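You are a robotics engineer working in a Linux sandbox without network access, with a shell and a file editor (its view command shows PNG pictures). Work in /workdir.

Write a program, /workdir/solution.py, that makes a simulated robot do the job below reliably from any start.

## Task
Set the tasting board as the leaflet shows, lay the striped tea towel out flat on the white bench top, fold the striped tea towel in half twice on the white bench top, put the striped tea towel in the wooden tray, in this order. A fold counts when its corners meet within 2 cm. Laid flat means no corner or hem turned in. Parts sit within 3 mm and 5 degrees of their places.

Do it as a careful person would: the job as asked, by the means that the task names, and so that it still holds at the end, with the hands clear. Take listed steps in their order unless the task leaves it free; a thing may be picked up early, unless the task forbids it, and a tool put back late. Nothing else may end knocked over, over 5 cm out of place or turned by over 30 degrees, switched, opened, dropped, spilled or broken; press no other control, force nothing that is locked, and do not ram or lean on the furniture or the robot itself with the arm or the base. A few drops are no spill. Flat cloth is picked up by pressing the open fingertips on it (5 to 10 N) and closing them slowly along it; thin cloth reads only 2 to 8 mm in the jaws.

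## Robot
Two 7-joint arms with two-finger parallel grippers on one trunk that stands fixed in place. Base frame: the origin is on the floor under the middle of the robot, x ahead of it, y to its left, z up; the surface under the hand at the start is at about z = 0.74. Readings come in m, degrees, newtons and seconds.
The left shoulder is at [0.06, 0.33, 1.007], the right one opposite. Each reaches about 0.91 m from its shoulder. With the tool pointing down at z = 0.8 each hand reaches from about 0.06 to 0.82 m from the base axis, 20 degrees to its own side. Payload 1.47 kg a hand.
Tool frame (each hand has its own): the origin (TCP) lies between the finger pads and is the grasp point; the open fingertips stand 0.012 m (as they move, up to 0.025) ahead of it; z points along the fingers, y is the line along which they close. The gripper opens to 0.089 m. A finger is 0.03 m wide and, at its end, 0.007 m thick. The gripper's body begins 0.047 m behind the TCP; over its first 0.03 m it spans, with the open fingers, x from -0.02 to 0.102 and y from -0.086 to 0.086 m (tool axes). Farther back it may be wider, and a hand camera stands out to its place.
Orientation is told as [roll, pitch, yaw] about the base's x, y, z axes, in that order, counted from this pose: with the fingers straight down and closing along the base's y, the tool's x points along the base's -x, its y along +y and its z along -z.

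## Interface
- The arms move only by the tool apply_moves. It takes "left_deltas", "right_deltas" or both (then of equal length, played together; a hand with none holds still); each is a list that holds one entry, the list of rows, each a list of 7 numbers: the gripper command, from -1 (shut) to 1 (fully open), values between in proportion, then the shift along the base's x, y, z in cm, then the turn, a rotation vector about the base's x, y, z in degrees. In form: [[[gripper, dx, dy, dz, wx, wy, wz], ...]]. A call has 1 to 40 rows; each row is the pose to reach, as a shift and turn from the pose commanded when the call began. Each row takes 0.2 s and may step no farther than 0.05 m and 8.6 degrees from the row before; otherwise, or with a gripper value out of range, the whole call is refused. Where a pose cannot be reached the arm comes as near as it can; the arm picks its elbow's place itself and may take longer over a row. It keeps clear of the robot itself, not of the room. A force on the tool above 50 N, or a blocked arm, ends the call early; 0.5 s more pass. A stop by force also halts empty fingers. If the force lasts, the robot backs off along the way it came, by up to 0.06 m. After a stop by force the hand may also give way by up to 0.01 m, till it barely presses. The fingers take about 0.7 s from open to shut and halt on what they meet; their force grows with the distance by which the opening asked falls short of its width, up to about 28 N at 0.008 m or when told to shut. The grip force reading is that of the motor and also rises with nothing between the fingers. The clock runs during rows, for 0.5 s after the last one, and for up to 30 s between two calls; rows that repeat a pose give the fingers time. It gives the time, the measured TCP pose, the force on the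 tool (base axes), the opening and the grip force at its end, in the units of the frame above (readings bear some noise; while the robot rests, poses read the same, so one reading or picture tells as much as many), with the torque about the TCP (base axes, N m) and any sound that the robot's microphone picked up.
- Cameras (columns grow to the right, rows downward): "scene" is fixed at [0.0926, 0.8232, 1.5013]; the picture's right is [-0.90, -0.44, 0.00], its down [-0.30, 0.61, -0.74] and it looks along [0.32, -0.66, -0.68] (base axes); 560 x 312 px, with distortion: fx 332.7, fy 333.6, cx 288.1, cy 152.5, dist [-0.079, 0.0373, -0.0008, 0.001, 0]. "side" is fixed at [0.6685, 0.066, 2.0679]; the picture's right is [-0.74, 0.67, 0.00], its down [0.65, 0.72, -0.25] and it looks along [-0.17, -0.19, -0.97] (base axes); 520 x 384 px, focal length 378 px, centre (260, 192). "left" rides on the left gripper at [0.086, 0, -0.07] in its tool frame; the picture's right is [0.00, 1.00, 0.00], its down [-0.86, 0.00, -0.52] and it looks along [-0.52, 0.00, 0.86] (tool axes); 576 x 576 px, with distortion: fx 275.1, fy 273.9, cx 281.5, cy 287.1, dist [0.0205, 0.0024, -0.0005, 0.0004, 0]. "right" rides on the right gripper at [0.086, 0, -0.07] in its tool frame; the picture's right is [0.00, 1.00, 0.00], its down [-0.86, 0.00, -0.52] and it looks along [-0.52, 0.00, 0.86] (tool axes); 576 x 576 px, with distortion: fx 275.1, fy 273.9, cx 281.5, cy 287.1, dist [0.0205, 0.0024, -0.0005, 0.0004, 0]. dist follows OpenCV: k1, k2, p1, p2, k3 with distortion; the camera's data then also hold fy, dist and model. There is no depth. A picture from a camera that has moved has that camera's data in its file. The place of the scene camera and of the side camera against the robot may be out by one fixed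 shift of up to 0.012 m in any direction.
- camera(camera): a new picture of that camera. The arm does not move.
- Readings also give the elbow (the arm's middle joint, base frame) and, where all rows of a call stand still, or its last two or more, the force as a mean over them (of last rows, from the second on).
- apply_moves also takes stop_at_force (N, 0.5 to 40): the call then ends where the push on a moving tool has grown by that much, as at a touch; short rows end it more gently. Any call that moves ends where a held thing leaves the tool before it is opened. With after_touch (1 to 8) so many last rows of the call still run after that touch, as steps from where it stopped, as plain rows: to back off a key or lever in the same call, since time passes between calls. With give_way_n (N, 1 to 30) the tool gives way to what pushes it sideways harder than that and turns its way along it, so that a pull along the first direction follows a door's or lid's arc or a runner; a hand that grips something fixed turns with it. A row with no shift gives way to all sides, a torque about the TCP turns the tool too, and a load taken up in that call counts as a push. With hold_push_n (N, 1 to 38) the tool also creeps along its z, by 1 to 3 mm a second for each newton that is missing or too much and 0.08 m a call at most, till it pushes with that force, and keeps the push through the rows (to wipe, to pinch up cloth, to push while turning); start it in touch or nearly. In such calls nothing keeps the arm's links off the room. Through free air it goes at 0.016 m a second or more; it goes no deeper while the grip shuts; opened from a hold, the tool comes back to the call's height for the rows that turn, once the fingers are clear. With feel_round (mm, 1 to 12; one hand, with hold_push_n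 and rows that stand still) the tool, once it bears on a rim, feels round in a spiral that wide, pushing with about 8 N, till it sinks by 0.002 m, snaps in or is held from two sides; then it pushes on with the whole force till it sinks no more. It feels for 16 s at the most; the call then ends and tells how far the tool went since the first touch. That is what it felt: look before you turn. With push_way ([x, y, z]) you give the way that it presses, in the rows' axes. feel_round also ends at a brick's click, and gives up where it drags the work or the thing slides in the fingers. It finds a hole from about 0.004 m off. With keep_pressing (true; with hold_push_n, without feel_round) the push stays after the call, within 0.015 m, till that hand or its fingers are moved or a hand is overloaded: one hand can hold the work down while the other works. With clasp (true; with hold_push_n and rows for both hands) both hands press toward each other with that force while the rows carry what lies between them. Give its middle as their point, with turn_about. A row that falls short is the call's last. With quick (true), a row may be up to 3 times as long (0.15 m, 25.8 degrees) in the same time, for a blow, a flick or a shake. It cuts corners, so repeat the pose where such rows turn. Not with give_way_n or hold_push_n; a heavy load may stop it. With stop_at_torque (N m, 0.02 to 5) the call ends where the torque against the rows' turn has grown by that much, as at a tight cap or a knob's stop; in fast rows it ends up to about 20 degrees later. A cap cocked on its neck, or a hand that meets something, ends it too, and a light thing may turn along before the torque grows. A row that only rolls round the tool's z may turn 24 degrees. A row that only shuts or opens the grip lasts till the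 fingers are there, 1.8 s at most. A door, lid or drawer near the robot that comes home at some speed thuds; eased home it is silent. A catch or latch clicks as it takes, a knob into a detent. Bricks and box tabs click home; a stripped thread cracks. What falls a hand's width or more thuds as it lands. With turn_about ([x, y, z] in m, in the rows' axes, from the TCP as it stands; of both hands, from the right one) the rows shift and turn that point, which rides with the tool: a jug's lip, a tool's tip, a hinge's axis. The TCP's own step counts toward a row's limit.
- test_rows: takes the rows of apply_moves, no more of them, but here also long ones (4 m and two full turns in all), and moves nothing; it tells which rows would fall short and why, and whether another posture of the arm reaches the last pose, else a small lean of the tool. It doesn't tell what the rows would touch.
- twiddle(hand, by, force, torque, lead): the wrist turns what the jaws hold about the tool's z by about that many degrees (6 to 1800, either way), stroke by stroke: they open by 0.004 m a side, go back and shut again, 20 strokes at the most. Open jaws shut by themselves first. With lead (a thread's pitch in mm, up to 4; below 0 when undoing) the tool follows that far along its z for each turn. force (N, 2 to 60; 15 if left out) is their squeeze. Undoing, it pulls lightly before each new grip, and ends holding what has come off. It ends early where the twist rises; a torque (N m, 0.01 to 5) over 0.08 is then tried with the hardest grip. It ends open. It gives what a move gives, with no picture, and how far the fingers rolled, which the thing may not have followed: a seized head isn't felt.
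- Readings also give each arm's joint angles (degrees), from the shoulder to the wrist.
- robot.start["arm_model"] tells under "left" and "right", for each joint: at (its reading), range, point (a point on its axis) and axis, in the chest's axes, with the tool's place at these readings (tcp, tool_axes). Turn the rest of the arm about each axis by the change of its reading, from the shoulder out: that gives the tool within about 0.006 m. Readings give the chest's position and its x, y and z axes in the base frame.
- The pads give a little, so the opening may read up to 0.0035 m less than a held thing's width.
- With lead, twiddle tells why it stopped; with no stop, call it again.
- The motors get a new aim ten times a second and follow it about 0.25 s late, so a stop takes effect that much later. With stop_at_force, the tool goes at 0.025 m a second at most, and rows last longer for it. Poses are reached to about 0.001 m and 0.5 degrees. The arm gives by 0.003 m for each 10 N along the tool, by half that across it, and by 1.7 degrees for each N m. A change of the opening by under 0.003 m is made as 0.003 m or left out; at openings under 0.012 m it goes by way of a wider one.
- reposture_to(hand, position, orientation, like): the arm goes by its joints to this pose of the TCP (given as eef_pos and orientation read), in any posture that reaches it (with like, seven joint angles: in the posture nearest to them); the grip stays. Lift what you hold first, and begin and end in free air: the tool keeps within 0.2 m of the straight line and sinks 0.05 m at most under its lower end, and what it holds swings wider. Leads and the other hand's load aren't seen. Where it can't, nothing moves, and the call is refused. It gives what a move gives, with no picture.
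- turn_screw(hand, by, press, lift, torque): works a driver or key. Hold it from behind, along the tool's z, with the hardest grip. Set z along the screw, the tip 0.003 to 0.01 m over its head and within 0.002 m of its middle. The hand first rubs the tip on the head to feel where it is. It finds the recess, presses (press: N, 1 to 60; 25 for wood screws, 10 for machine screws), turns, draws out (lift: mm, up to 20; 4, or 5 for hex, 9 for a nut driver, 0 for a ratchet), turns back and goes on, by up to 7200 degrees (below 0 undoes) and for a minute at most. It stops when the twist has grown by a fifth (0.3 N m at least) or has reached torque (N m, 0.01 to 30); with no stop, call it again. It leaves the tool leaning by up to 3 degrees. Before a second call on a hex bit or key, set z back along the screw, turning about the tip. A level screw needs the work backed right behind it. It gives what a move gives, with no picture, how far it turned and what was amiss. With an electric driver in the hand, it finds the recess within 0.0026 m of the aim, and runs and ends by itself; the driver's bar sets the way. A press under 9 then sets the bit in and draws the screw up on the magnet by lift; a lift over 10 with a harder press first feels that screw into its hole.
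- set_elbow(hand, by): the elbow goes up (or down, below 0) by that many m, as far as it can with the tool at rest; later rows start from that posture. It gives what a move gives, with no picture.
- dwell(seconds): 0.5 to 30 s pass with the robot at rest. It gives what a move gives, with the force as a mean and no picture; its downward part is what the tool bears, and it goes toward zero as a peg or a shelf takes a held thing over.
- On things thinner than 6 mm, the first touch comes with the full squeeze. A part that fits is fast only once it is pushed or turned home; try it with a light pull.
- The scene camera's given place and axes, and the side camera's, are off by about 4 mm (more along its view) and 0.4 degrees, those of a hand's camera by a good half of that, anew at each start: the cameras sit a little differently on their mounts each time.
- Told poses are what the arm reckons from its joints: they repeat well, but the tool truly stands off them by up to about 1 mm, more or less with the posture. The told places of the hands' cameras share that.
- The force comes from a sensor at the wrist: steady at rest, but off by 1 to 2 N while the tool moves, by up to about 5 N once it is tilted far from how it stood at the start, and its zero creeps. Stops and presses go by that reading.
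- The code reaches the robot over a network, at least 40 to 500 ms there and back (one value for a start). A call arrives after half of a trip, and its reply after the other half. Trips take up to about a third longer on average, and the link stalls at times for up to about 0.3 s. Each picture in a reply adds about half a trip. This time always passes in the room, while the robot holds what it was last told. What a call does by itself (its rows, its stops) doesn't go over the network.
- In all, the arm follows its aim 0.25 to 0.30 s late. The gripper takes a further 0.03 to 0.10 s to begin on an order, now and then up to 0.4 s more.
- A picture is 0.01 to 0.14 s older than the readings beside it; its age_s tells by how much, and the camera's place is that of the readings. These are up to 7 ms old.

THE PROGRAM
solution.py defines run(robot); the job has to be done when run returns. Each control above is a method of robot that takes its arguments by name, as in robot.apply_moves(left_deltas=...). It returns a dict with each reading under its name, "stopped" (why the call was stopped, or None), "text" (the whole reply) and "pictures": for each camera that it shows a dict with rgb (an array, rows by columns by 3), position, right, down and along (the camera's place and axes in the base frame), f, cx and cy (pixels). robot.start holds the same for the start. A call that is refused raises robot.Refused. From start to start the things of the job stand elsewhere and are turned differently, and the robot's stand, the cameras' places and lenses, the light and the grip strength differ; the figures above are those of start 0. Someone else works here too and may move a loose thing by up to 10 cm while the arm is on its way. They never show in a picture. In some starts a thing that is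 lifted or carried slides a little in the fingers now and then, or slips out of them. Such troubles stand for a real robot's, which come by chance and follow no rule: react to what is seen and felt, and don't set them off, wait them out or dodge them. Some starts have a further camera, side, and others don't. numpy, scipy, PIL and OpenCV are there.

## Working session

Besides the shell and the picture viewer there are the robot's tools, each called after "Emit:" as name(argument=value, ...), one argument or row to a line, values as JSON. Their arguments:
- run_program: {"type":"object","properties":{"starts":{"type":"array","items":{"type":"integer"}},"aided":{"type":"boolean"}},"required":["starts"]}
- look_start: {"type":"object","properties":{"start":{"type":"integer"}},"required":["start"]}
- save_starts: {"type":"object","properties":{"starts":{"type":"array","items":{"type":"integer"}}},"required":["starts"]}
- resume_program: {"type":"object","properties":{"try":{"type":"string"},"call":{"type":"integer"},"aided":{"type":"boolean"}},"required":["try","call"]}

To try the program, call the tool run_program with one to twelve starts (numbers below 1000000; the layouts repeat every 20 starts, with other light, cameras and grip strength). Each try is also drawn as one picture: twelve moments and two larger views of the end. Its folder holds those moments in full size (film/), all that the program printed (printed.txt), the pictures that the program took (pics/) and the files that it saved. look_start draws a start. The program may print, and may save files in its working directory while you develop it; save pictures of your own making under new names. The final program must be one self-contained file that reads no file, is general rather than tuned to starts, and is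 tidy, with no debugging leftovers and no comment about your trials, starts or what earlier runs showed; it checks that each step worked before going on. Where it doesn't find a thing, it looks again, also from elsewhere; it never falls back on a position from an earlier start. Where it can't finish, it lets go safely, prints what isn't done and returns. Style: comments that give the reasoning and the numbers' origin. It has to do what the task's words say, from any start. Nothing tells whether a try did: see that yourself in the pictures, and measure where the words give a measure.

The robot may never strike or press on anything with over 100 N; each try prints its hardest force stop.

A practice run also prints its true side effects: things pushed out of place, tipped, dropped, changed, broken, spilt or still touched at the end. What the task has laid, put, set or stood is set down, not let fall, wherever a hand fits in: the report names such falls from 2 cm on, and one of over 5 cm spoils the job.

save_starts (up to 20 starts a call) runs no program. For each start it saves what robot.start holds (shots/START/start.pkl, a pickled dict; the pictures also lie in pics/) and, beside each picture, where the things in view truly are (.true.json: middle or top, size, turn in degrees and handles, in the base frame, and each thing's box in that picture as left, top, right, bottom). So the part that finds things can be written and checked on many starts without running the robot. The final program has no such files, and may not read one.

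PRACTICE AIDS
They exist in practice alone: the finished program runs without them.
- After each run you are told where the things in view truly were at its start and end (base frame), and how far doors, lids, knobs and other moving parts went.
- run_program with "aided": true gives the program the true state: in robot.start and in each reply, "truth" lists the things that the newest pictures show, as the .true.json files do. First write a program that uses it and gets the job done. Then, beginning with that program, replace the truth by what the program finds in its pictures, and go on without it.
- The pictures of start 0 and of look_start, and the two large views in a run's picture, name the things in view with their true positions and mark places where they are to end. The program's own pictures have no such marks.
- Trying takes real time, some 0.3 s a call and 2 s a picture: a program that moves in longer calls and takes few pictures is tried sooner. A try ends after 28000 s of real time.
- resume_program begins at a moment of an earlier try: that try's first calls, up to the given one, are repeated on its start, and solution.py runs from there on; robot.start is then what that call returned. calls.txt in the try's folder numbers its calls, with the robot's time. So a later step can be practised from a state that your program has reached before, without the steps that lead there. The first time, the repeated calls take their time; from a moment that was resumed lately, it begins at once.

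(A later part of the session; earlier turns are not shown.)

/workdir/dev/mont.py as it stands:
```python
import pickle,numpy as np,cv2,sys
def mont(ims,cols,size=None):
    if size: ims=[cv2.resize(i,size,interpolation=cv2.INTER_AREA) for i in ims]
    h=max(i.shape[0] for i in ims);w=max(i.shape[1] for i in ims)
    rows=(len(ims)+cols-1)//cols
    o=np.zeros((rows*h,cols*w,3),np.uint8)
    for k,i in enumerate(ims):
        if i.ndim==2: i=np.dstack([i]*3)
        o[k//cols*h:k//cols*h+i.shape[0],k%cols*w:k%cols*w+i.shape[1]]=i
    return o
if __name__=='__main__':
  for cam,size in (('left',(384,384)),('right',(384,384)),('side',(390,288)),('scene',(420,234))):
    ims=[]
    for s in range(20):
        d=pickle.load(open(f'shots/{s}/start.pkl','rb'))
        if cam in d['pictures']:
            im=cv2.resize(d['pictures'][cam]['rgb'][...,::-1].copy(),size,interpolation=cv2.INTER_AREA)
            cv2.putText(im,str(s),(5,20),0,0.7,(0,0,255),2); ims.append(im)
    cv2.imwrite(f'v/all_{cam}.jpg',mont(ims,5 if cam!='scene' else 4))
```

Emit:
run_program(
  starts=[0,1,3,4,5,8,9,10,13,14,17,18],
  aided=true,
)

```text
start 0: the program ran to its end; ended at 1169 s after 427 calls; force stops 0; side effects: none; picture: runs/031_start0/film.png
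truly, at the start (base frame, m): tasting board middle [0.501, 0.073, 0.749], turned 26.0 degrees; brewing cup middle [0.514, 0.37, 0.768], turned 99.0 degrees; china lid middle [0.496, 0.254, 0.754], turned 95.0 degrees; tasting bowl middle [0.343, 0.229, 0.759], turned -60.0 degrees; tasting bowl middle [0.247, 0.19, 0.759], turned -71.0 degrees; tasting bowl middle [0.342, 0.011, 0.759], turned 95.0 degrees; striped tea towel middle [0.503, -0.167, 0.758], its own corners [[0.417, -0.168, 0.741], [0.482, -0.193, 0.741], [0.578, -0.112, 0.741], [0.514, -0.115, 0.744]], 22% lying open; white bench top top [0.546, -0.16, 0.74], turned -90.0 degrees; towel tray top [0.386, -0.52, 0.745], turned -90.0 degrees; wooden tray middle [0.386, -0.52, 0.752], turned -90.0 degrees; leaflet middle [0.743, 0.142, 0.873], turned -90.0 degrees
truly, at the end (base frame, m): tasting board middle [0.5, 0.072, 0.749], turned 26.0 degrees; brewing cup middle [0.452, 0.088, 0.779], turned 104.0 degrees; china lid middle [0.453, 0.087, 0.814], turned 96.0 degrees; tasting bowl middle [0.483, 0.025, 0.771], turned -83.0 degrees; tasting bowl middle [0.518, 0.119, 0.771], turned 99.0 degrees; tasting bowl middle [0.547, 0.057, 0.771], turned 114.0 degrees; striped tea towel middle [0.438, -0.181, 0.759], its own corners [[0.397, -0.135, 0.741], [0.425, -0.175, 0.749], [0.42, -0.214, 0.741], [0.382, -0.222, 0.757]], 18% lying open; white bench top top [0.546, -0.16, 0.74], turned -90.0 degrees; towel tray top [0.386, -0.52, 0.745], turned -90.0 degrees; wooden tray middle [0.386, -0.52, 0.752], turned -90.0 degrees; leaflet middle [0.743, 0.142, 0.873], turned -90.0 degrees

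start 1: the program ran to its end; ended at 1322 s after 417 calls; force stops 1, the hardest at 50 N; side effects: none; picture: runs/031_start1/film.png
truly, at the start (base frame, m): tasting board middle [0.505, 0.132, 0.749], turned -46.0 degrees; brewing cup middle [0.336, 0.132, 0.768], turned 135.0 degrees; china lid middle [0.234, 0.358, 0.754], turned -179.0 degrees; tasting bowl middle [0.438, 0.343, 0.759], turned 151.0 degrees; tasting bowl middle [0.344, 0.368, 0.759], turned 130.0 degrees; tasting bowl middle [0.338, 0.269, 0.759], turned -158.0 degrees; striped tea towel middle [0.433, -0.199, 0.756], its own corners [[0.332, -0.192, 0.741], [0.423, -0.214, 0.741], [0.531, -0.133, 0.741], [0.419, -0.15, 0.752]], 24% lying open; white bench top top [0.546, -0.16, 0.74], turned -90.0 degrees; towel tray top [0.386, -0.52, 0.745], turned -90.0 degrees; leaflet middle [0.742, 0.129, 0.873], turned -88.0 degrees; wooden tray middle [0.386, -0.52, 0.752], turned -90.0 degrees
truly, at the end (base frame, m): tasting board middle [0.505, 0.132, 0.749], turned -46.0 degrees; brewing cup middle [0.505, 0.182, 0.779], turned 137.0 degrees; china lid middle [0.505, 0.181, 0.814], turned 168.0 degrees; tasting bowl middle [0.505, 0.081, 0.771], turned 104.0 degrees; tasting bowl middle [0.455, 0.133, 0.771], turned 134.0 degrees; tasting bowl middle [0.555, 0.129, 0.771], turned -169.0 degrees; striped tea towel middle [0.455, -0.118, 0.75], its own corners [[0.544, -0.078, 0.747], [0.653, -0.136, 0.745], [0.523, -0.147, 0.744], [0.252, -0.21, 0.741]], 35% lying open; white bench top top [0.546, -0.16, 0.74], turned -90.0 degrees; towel tray top [0.386, -0.52, 0.745], turned -90.0 degrees; leaflet middle [0.742, 0.129, 0.873], turned -88.0 degrees

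start 3: the program ran to its end; ended at 464 s after 213 calls; force stops 0; side effects: none; picture: runs/031_start3/film.png
truly, at the start (base frame, m): tasting board middle [0.583, 0.112, 0.749], turned 179.0 degrees; brewing cup middle [0.564, 0.255, 0.768], turned 172.0 degrees; china lid middle [0.415, 0.252, 0.754], turned 2.0 degrees; tasting bowl middle [0.383, -0.015, 0.759], turned -121.0 degrees; tasting bowl middle [0.432, 0.157, 0.759], turned 177.0 degrees; tasting bowl middle [0.25, 0.005, 0.759], turned -81.0 degrees; striped tea towel middle [0.526, -0.081, 0.757], its own corners [[0.446, -0.067, 0.741], [0.502, -0.118, 0.741], [0.645, -0.032, 0.741], [0.522, -0.014, 0.744]], 23% lying open; white bench top top [0.596, -0.16, 0.74], turned -90.0 degrees; towel tray top [0.436, -0.52, 0.745], turned -90.0 degrees; leaflet middle [0.799, 0.156, 0.873], turned -95.0 degrees; wooden tray middle [0.436, -0.52, 0.752], turned -90.0 degrees
truly, at the end (base frame, m): tasting board middle [0.583, 0.112, 0.749], turned 179.0 degrees; brewing cup middle [0.618, 0.077, 0.779], turned 64.0 degrees; china lid middle [0.618, 0.077, 0.814], turned 5.0 degrees; tasting bowl middle [0.547, 0.148, 0.771], turned -19.0 degrees; tasting bowl middle [0.619, 0.147, 0.771], turned -169.0 degrees; tasting bowl middle [0.546, 0.078, 0.771], turned -4.0 degrees; striped tea towel middle [0.411, -0.42, 0.758], its own corners [[0.506, -0.577, 0.746], [0.405, -0.421, 0.746], [0.429, -0.36, 0.741], [0.437, -0.25, 0.759]], 33% lying open; white bench top top [0.596, -0.16, 0.74], turned -90.0 degrees; towel tray top [0.436, -0.52, 0.745], turned -90.0 degrees; wooden tray middle [0.436, -0.52, 0.752], turned -90.0 degrees

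start 4: the program ran to its end; ended at 473 s after 219 calls; force stops 0; side effects: none; picture: runs/031_start4/film.png
truly, at the start (base frame, m): tasting board middle [0.512, -0.007, 0.749], turned 179.0 degrees; brewing cup middle [0.446, 0.149, 0.768], turned 73.0 degrees; china lid middle [0.458, 0.266, 0.754], turned -172.0 degrees; tasting bowl middle [0.335, -0.107, 0.759], turned -127.0 degrees; tasting bowl middle [0.285, 0.079, 0.759], turned 95.0 degrees; tasting bowl middle [0.278, 0.232, 0.759], turned 101.0 degrees; striped tea towel middle [0.459, -0.218, 0.757], its own corners [[0.379, -0.211, 0.741], [0.446, -0.241, 0.741], [0.583, -0.15, 0.741], [0.445, -0.109, 0.741]], 24% lying open; white bench top top [0.546, -0.21, 0.74], turned -90.0 degrees; towel tray top [0.386, -0.57, 0.745], turned -90.0 degrees; leaflet middle [0.729, 0.011, 0.873], turned -91.0 degrees; wooden tray middle [0.386, -0.57, 0.752], turned -90.0 degrees
truly, at the end (base frame, m): tasting board middle [0.513, -0.007, 0.749], turned 179.0 degrees; brewing cup middle [0.549, -0.043, 0.779], turned -61.0 degrees; china lid middle [0.549, -0.042, 0.814], turned -171.0 degrees; tasting bowl middle [0.55, 0.028, 0.771], turned -131.0 degrees; tasting bowl middle [0.478, -0.041, 0.771], turned 122.0 degrees; tasting bowl middle [0.478, 0.029, 0.771], turned 89.0 degrees; striped tea towel middle [0.373, -0.52, 0.757], its own corners [[0.446, -0.498, 0.761], [0.474, -0.485, 0.746], [0.355, -0.369, 0.741], [0.344, -0.376, 0.744]], 33% lying open; white bench top top [0.546, -0.21, 0.74], turned -90.0 degrees; towel tray top [0.386, -0.57, 0.745], turned -90.0 degrees; wooden tray middle [0.386, -0.57, 0.752], turned -90.0 degrees

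start 5: the program ran to its end; ended at 1188 s after 448 calls; force stops 0; side effects: none; picture: runs/031_start5/film.png
truly, at the start (base frame, m): tasting board middle [0.651, 0.256, 0.749], turned 151.0 degrees; brewing cup middle [0.492, 0.22, 0.768], turned 170.0 degrees; china lid middle [0.42, 0.317, 0.754], turned 108.0 degrees; tasting bowl middle [0.391, 0.201, 0.759], turned 76.0 degrees; tasting bowl middle [0.686, 0.418, 0.759], turned -22.0 degrees; tasting bowl middle [0.509, 0.432, 0.759], turned 153.0 degrees; striped tea towel middle [0.548, -0.063, 0.76], its own corners [[0.46, -0.046, 0.741], [0.513, -0.093, 0.741], [0.665, 0.002, 0.741], [0.54, -0.085, 0.795]], 20% lying open; white bench top top [0.696, -0.06, 0.74], turned -90.0 degrees; towel tray top [0.536, -0.42, 0.745], turned -90.0 degrees; wooden tray middle [0.536, -0.42, 0.752], turned -90.0 degrees
truly, at the end (base frame, m): tasting board middle [0.651, 0.256, 0.749], turned 151.0 degrees; brewing cup middle [0.666, 0.208, 0.779], turned 167.0 degrees; china lid middle [0.666, 0.207, 0.814], turned 105.0 degrees; tasting bowl middle [0.637, 0.304, 0.771], turned 79.0 degrees; tasting bowl middle [0.603, 0.243, 0.771], turned -53.0 degrees; tasting bowl middle [0.7, 0.269, 0.771], turned 52.0 degrees; striped tea towel middle [0.56, -0.127, 0.742], its own corners [[0.361, -0.273, 0.741], [0.365, 0.018, 0.741], [0.759, 0.016, 0.747], [0.756, -0.272, 0.743]], 100% lying open; white bench top top [0.696, -0.06, 0.74], turned -90.0 degrees; towel tray top [0.536, -0.42, 0.745], turned -90.0 degrees; leaflet middle [0.92, 0.121, 0.873], turned -91.0 degrees; wooden tray middle [0.536, -0.42, 0.752], turned -90.0 degrees

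start 8: the program ran to its end; ended at 440 s after 180 calls; force stops 0; side effects: tasting towel on the floor; picture: runs/031_start8/film.png
truly, at the start (base frame, m): tasting board middle [0.524, 0.118, 0.749], turned 106.0 degrees; brewing cup middle [0.497, 0.322, 0.768], turned -82.0 degrees; china lid middle [0.433, 0.419, 0.754], turned 178.0 degrees; tasting bowl middle [0.361, 0.05, 0.759], turned -70.0 degrees; tasting bowl middle [0.383, 0.283, 0.759], turned 55.0 degrees; tasting bowl middle [0.608, 0.324, 0.759], turned -44.0 degrees; striped tea towel middle [0.513, -0.127, 0.759], its own corners [[0.415, -0.148, 0.741], [0.499, -0.173, 0.741], [0.575, -0.02, 0.742], [0.468, -0.05, 0.741]], 21% lying open; white bench top top [0.646, -0.11, 0.74], turned -90.0 degrees; towel tray top [0.486, -0.47, 0.745], turned -90.0 degrees; leaflet middle [0.84, 0.258, 0.873], turned -93.0 degrees
truly, at the end (base frame, m): tasting board middle [0.524, 0.118, 0.749], turned 106.0 degrees; brewing cup middle [0.5, 0.073, 0.779], turned -80.0 degrees; china lid middle [0.5, 0.073, 0.814], turned 180.0 degrees; tasting bowl middle [0.547, 0.162, 0.771], turned -46.0 degrees; tasting bowl middle [0.567, 0.093, 0.771], turned -179.0 degrees; tasting bowl middle [0.48, 0.142, 0.771], turned 45.0 degrees; striped tea towel middle [0.287, -0.049, 0.014], its own corners [[0.339, 0.154, 0.004], [0.323, -0.112, 0.001], [0.196, -0.218, 0.003], [0.267, 0.009, 0.026]], 28% lying open; white bench top top [0.646, -0.11, 0.74], turned -90.0 degrees; towel tray top [0.486, -0.47, 0.745], turned -90.0 degrees

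start 9: the program ran to its end; ended at 808 s after 315 calls; force stops 0; side effects: none; picture: runs/031_start9/film.png
truly, at the start (base frame, m): tasting board middle [0.669, 0.124, 0.749], turned -179.0 degrees; brewing cup middle [0.614, 0.273, 0.768], turned 154.0 degrees; china lid middle [0.581, 0.426, 0.754], turned 150.0 degrees; tasting bowl middle [0.5, 0.229, 0.759], turned -66.0 degrees; tasting bowl middle [0.512, 0.322, 0.759], turned 120.0 degrees; tasting bowl middle [0.473, 0.136, 0.759], turned -37.0 degrees; striped tea towel middle [0.608, -0.115, 0.758], its own corners [[0.53, -0.09, 0.741], [0.586, -0.147, 0.741], [0.713, -0.08, 0.741], [0.606, -0.015, 0.741]], 22% lying open; white bench top top [0.696, -0.11, 0.74], turned -90.0 degrees; towel tray top [0.536, -0.47, 0.745], turned -90.0 degrees; wooden tray middle [0.536, -0.47, 0.752], turned -90.0 degrees
truly, at the end (base frame, m): tasting board middle [0.669, 0.123, 0.749], turned -179.0 degrees; brewing cup middle [0.706, 0.089, 0.779], turned 117.0 degrees; china lid middle [0.706, 0.089, 0.814], turned 149.0 degrees; tasting bowl middle [0.704, 0.16, 0.771], turned -165.0 degrees; tasting bowl middle [0.632, 0.158, 0.771], turned 105.0 degrees; tasting bowl middle [0.634, 0.088, 0.771], turned -20.0 degrees; striped tea towel middle [0.536, -0.457, 0.756], its own corners [[0.489, -0.405, 0.746], [0.409, -0.395, 0.752], [0.503, -0.372, 0.76], [0.552, -0.375, 0.766]], 30% lying open; white bench top top [0.696, -0.11, 0.74], turned -90.0 degrees; towel tray top [0.536, -0.47, 0.745], turned -90.0 degrees; wooden tray middle [0.536, -0.47, 0.752], turned -90.0 degrees

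start 10: the program ran to its end; ended at 1186 s after 445 calls; force stops 0; side effects: none; picture: runs/031_start10/film.png
truly, at the start (base frame, m): tasting board middle [0.507, 0.13, 0.749], turned 41.0 degrees; brewing cup middle [0.547, 0.336, 0.768], turned 107.0 degrees; china lid middle [0.453, 0.405, 0.754], turned 104.0 degrees; tasting bowl middle [0.267, 0.035, 0.759], turned -72.0 degrees; tasting bowl middle [0.346, 0.282, 0.759], turned 105.0 degrees; tasting bowl middle [0.331, 0.186, 0.759], turned -143.0 degrees; striped tea towel middle [0.477, -0.116, 0.759], its own corners [[0.368, -0.102, 0.741], [0.441, -0.15, 0.741], [0.564, -0.042, 0.741], [0.512, -0.023, 0.741]], 21% lying open; white bench top top [0.546, -0.11, 0.74], turned -90.0 degrees; towel tray top [0.386, -0.47, 0.745], turned -90.0 degrees; leaflet middle [0.781, 0.211, 0.873], turned -90.0 degrees; wooden tray middle [0.386, -0.47, 0.752], turned -90.0 degrees
truly, at the end (base frame, m): tasting board middle [0.507, 0.131, 0.749], turned 41.0 degrees; brewing cup middle [0.457, 0.133, 0.779], turned 105.0 degrees; china lid middle [0.458, 0.133, 0.814], turned 104.0 degrees; tasting bowl middle [0.511, 0.182, 0.771], turned 113.0 degrees; tasting bowl middle [0.504, 0.08, 0.771], turned 144.0 degrees; tasting bowl middle [0.557, 0.128, 0.771], turned 162.0 degrees; striped tea towel middle [0.266, -0.147, 0.747], its own corners [[0.249, 0.085, 0.76], [0.346, -0.099, 0.741], [0.231, -0.366, 0.743], [0.407, -0.219, 0.76]], 46% lying open; white bench top top [0.546, -0.11, 0.74], turned -90.0 degrees; towel tray top [0.386, -0.47, 0.745], turned -90.0 degrees; wooden tray middle [0.386, -0.47, 0.752], turned -90.0 degrees

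start 13: the program ran to its end; ended at 1495 s after 541 calls; force stops 0; side effects: none; picture: runs/031_start13/film.png
truly, at the start (base frame, m): tasting board middle [0.631, 0.199, 0.749], turned -5.0 degrees; brewing cup middle [0.652, 0.419, 0.768], turned 30.0 degrees; china lid middle [0.712, 0.511, 0.754], turned -106.0 degrees; tasting bowl middle [0.485, 0.395, 0.759], turned -62.0 degrees; tasting bowl middle [0.459, 0.487, 0.759], turned -19.0 degrees; tasting bowl middle [0.446, 0.115, 0.759], turned -171.0 degrees; striped tea towel middle [0.6, -0.014, 0.757], its own corners [[0.501, -0.031, 0.741], [0.583, -0.05, 0.741], [0.686, 0.082, 0.741], [0.561, 0.1, 0.741]], 26% lying open; white bench top top [0.696, -0.01, 0.74], turned -90.0 degrees; towel tray top [0.536, -0.37, 0.745], turned -90.0 degrees; wooden tray middle [0.536, -0.37, 0.752], turned -90.0 degrees
truly, at the end (base frame, m): tasting board middle [0.631, 0.199, 0.749], turned -5.0 degrees; brewing cup middle [0.597, 0.237, 0.779], turned 27.0 degrees; china lid middle [0.598, 0.237, 0.814], turned -109.0 degrees; tasting bowl middle [0.664, 0.161, 0.771], turned -109.0 degrees; tasting bowl middle [0.669, 0.231, 0.771], turned -162.0 degrees; tasting bowl middle [0.592, 0.167, 0.771], turned -107.0 degrees; striped tea towel middle [0.553, -0.131, 0.761], its own corners [[0.562, -0.153, 0.75], [0.619, -0.089, 0.751], [0.599, -0.058, 0.755], [0.586, -0.132, 0.743]], 14% lying open; white bench top top [0.696, -0.01, 0.74], turned -90.0 degrees; towel tray top [0.536, -0.37, 0.745], turned -90.0 degrees; wooden tray middle [0.536, -0.37, 0.752], turned -90.0 degrees

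start 14: the program ran to its end; ended at 438 s after 178 calls; force stops 0; side effects: none; picture: runs/031_start14/film.png
truly, at the start (base frame, m): tasting board middle [0.574, 0.12, 0.749], turned -62.0 degrees; brewing cup middle [0.542, 0.282, 0.768], turned 51.0 degrees; china lid middle [0.384, 0.382, 0.754], turned -15.0 degrees; tasting bowl middle [0.373, 0.283, 0.759], turned 93.0 degrees; tasting bowl middle [0.666, 0.305, 0.759], turned 22.0 degrees; tasting bowl middle [0.397, -0.005, 0.759], turned -37.0 degrees; striped tea towel middle [0.534, -0.127, 0.759], its own corners [[0.448, -0.13, 0.741], [0.516, -0.167, 0.741], [0.669, -0.044, 0.741], [0.539, -0.015, 0.742]], 23% lying open; white bench top top [0.646, -0.11, 0.74], turned -90.0 degrees; towel tray top [0.486, -0.47, 0.745], turned -90.0 degrees; wooden tray middle [0.486, -0.47, 0.752], turned -90.0 degrees
truly, at the end (base frame, m): tasting board middle [0.574, 0.12, 0.749], turned -62.0 degrees; brewing cup middle [0.587, 0.168, 0.779], turned 55.0 degrees; china lid middle [0.587, 0.168, 0.814], turned -19.0 degrees; tasting bowl middle [0.525, 0.135, 0.771], turned -3.0 degrees; tasting bowl middle [0.56, 0.071, 0.771], turned 20.0 degrees; tasting bowl middle [0.622, 0.105, 0.771], turned -7.0 degrees; striped tea towel middle [0.461, -0.154, 0.752], its own corners [[0.542, -0.11, 0.77], [0.485, -0.116, 0.755], [0.501, -0.241, 0.743], [0.506, -0.022, 0.743]], 28% lying open; white bench top top [0.646, -0.11, 0.74], turned -90.0 degrees; towel tray top [0.486, -0.47, 0.745], turned -90.0 degrees; wooden tray middle [0.486, -0.47, 0.752], turned -90.0 degrees

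start 17: the program ran to its end; ended at 433 s after 201 calls; force stops 0; side effects: tasting towel on the floor; picture: runs/031_start17/film.png
truly, at the start (base frame, m): tasting board middle [0.591, 0.163, 0.749], turned -52.0 degrees; brewing cup middle [0.32, 0.247, 0.768], turned 129.0 degrees; china lid middle [0.374, 0.398, 0.754], turned -143.0 degrees; tasting bowl middle [0.568, 0.366, 0.759], turned -45.0 degrees; tasting bowl middle [0.547, 0.469, 0.759], turned 90.0 degrees; tasting bowl middle [0.402, 0.068, 0.759], turned -79.0 degrees; striped tea towel middle [0.546, -0.079, 0.759], its own corners [[0.454, -0.07, 0.741], [0.518, -0.122, 0.741], [0.644, -0.033, 0.749], [0.539, -0.071, 0.769]], 22% lying open; white bench top top [0.646, -0.06, 0.74], turned -90.0 degrees; towel tray top [0.486, -0.42, 0.745], turned -90.0 degrees; leaflet middle [0.858, 0.259, 0.873], turned -89.0 degrees; wooden tray middle [0.486, -0.42, 0.752], turned -90.0 degrees
truly, at the end (base frame, m): tasting board middle [0.591, 0.163, 0.749], turned -52.0 degrees; brewing cup middle [0.596, 0.213, 0.779], turned 128.0 degrees; china lid middle [0.595, 0.213, 0.814], turned -145.0 degrees; tasting bowl middle [0.585, 0.114, 0.771], turned -41.0 degrees; tasting bowl middle [0.541, 0.17, 0.771], turned -3.0 degrees; tasting bowl middle [0.641, 0.157, 0.771], turned -88.0 degrees; striped tea towel middle [0.296, -0.03, 0.019], its own corners [[0.322, -0.024, 0.001], [0.288, 0.081, 0.014], [0.376, -0.072, 0.001], [0.362, -0.044, 0.001]], 22% lying open; white bench top top [0.646, -0.06, 0.74], turned -90.0 degrees; towel tray top [0.486, -0.42, 0.745], turned -90.0 degrees

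start 18: the program ran to its end; ended at 1408 s after 502 calls; force stops 1, the hardest at 50 N; side effects: none; picture: runs/031_start18/film.png
truly, at the start (base frame, m): tasting board middle [0.503, 0.227, 0.749], turned -136.0 degrees; brewing cup middle [0.421, 0.39, 0.768], turned -24.0 degrees; china lid middle [0.303, 0.38, 0.754], turned -175.0 degrees; tasting bowl middle [0.287, 0.04, 0.759], turned -82.0 degrees; tasting bowl middle [0.589, 0.411, 0.759], turned 178.0 degrees; tasting bowl middle [0.253, 0.223, 0.759], turned -89.0 degrees; striped tea towel middle [0.394, -0.056, 0.755], its own corners [[0.299, -0.063, 0.741], [0.381, -0.094, 0.741], [0.497, 0.015, 0.741], [0.384, 0.078, 0.741]], 28% lying open; white bench top top [0.546, -0.06, 0.74], turned -90.0 degrees; towel tray top [0.386, -0.42, 0.745], turned -90.0 degrees; wooden tray middle [0.386, -0.42, 0.752], turned -90.0 degrees; leaflet middle [0.754, 0.171, 0.873], turned -92.0 degrees
truly, at the end (base frame, m): tasting board middle [0.503, 0.227, 0.749], turned -136.0 degrees; brewing cup middle [0.553, 0.226, 0.779], turned -23.0 degrees; china lid middle [0.553, 0.226, 0.814], turned -176.0 degrees; tasting bowl middle [0.452, 0.226, 0.771], turned -60.0 degrees; tasting bowl middle [0.501, 0.176, 0.771], turned 112.0 degrees; tasting bowl middle [0.504, 0.276, 0.771], turned -180.0 degrees; striped tea towel middle [0.406, -0.144, 0.757], its own corners [[0.414, -0.194, 0.768], [0.443, -0.11, 0.774], [0.414, -0.104, 0.741], [0.448, -0.135, 0.741]], 16% lying open; white bench top top [0.546, -0.06, 0.74], turned -90.0 degrees; towel tray top [0.386, -0.42, 0.745], turned -90.0 degrees; wooden tray middle [0.386, -0.42, 0.752], turned -90.0 degrees
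```

```bash
cd /workdir; ls runs | tail -15; cat dev/tl.sh; cat dev/vw.py; wc -l src/*.py dev/*.py
```

```text
028_start13
029_start13
030_start13
031_start0
031_start1
031_start10
031_start13
031_start14
031_start17
031_start18
031_start3
031_start4
031_start5
031_start8
031_start9
#!/bin/bash
# towel-stage digest
for r in /workdir/runs/$1*; do echo "--- $(basename $r)"; python3 - "$r/log.txt" <<'P'
import sys,re
t=open(sys.argv[1]).read()
t=t[t.find('TOWEL'):] if 'TOWEL' in t else t[-600:]
t=re.sub(r'\n \[',' [',t); t=re.sub(r'\[ +','[',t); t=re.sub(r' +\]',']',t)
out=''
if 'Traceback' in t:
    k=t.find('Traceback'); tb=t[k:].strip().split('\n'); t=t[:k]+'\nLOOK!! '+' | '.join(x.strip() for x in tb[-4:] if '~~' not in x and '^^' not in x)
for l in t.split('\n'):
    if l.startswith('  #'):
        if re.search('passed its limit|out of reach|blocked|fall short',l): out+='\n     !!'+re.sub(r'J\[.*?\]|stops so far.*? N|\(the readings.*','',l)[:250]+'\n    '
    elif l and not l.startswith('        T') and l!='faults None': out+=('\n' if l.startswith('LOOK') else ' ')+re.sub(' +',' ',l.strip())[:260]
print(out.strip())
P
done
#!/usr/bin/env python3
"""vw.py RUN cols scale names... -> v/a.jpg"""
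import cv2,sys,glob,os,re
sys.path.insert(0,'/workdir/dev')
from mont import mont
runs=[]
for a in sys.argv[1].split(','):
    runs+=sorted(glob.glob('/workdir/runs/'+a+('' if '_start' in a else '_*')),key=lambda r:int(re.findall(r'start(\d+)',r)[0]))
cols=int(sys.argv[2]); sc=float(sys.argv[3])
ims=[]
for run in runs:
  for n in sys.argv[4:]:
    for f in sorted(glob.glob(run+'/'+n+'.png')+glob.glob(run+'/'+n+'.jpg')):
        im=cv2.resize(cv2.imread(f),None,fx=sc,fy=sc,interpolation=cv2.INTER_AREA if sc<1 else cv2.INTER_CUBIC)
        cv2.putText(im,re.findall(r'start(\d+)',run)[0]+' '+os.path.basename(f)[:-4],(3,14),0,0.5,(0,0,255),1); ims.append(im)
cv2.imwrite(os.environ.get('O','/workdir/v/a.jpg'),mont(ims,cols),[1,88])
   263 src/10_motion.py
   131 src/20_camera.py
   216 src/30_room.py
   106 src/35_bench.py
   331 src/40_board.py
    90 src/50_towel_see.py
   155 src/60_cloth.py
   248 src/70_towel.py
   103 src/80_fold.py
     1 dev/_bench.py
     8 dev/b1.py
     9 dev/b2.py
    87 dev/base0.py
    38 dev/dbg.py
    55 dev/draw.py
    11 dev/f1.py
    18 dev/f2.py
    37 dev/kin.py
    11 dev/lay.py
    19 dev/ld.py
    61 dev/mock.py
    19 dev/mont.py
    14 dev/ov.py
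    13 dev/pin.py
    13 dev/r1.py
    22 dev/r2.py
    15 dev/t2.py
    18 dev/t3.py
    13 dev/t4.py
    41 dev/t5.py
    10 dev/t6.py
    21 dev/t_edge.py
    26 dev/t_room.py
    12 dev/t_sw.py
    11 dev/t_tips.py
    20 dev/t_tray.py
    22 dev/t_turn.py
    16 dev/vw.py
    12 dev/x1.py
     7 dev/x2.py
   115 dev/x3.py
   129 dev/x4.py
    44 dev/x5.py
    42 dev/x6.py
    27 dev/x7.py
    35 dev/x8.py
    68 dev/x_common.py
   114 dev/xc.py
  2897 total
```

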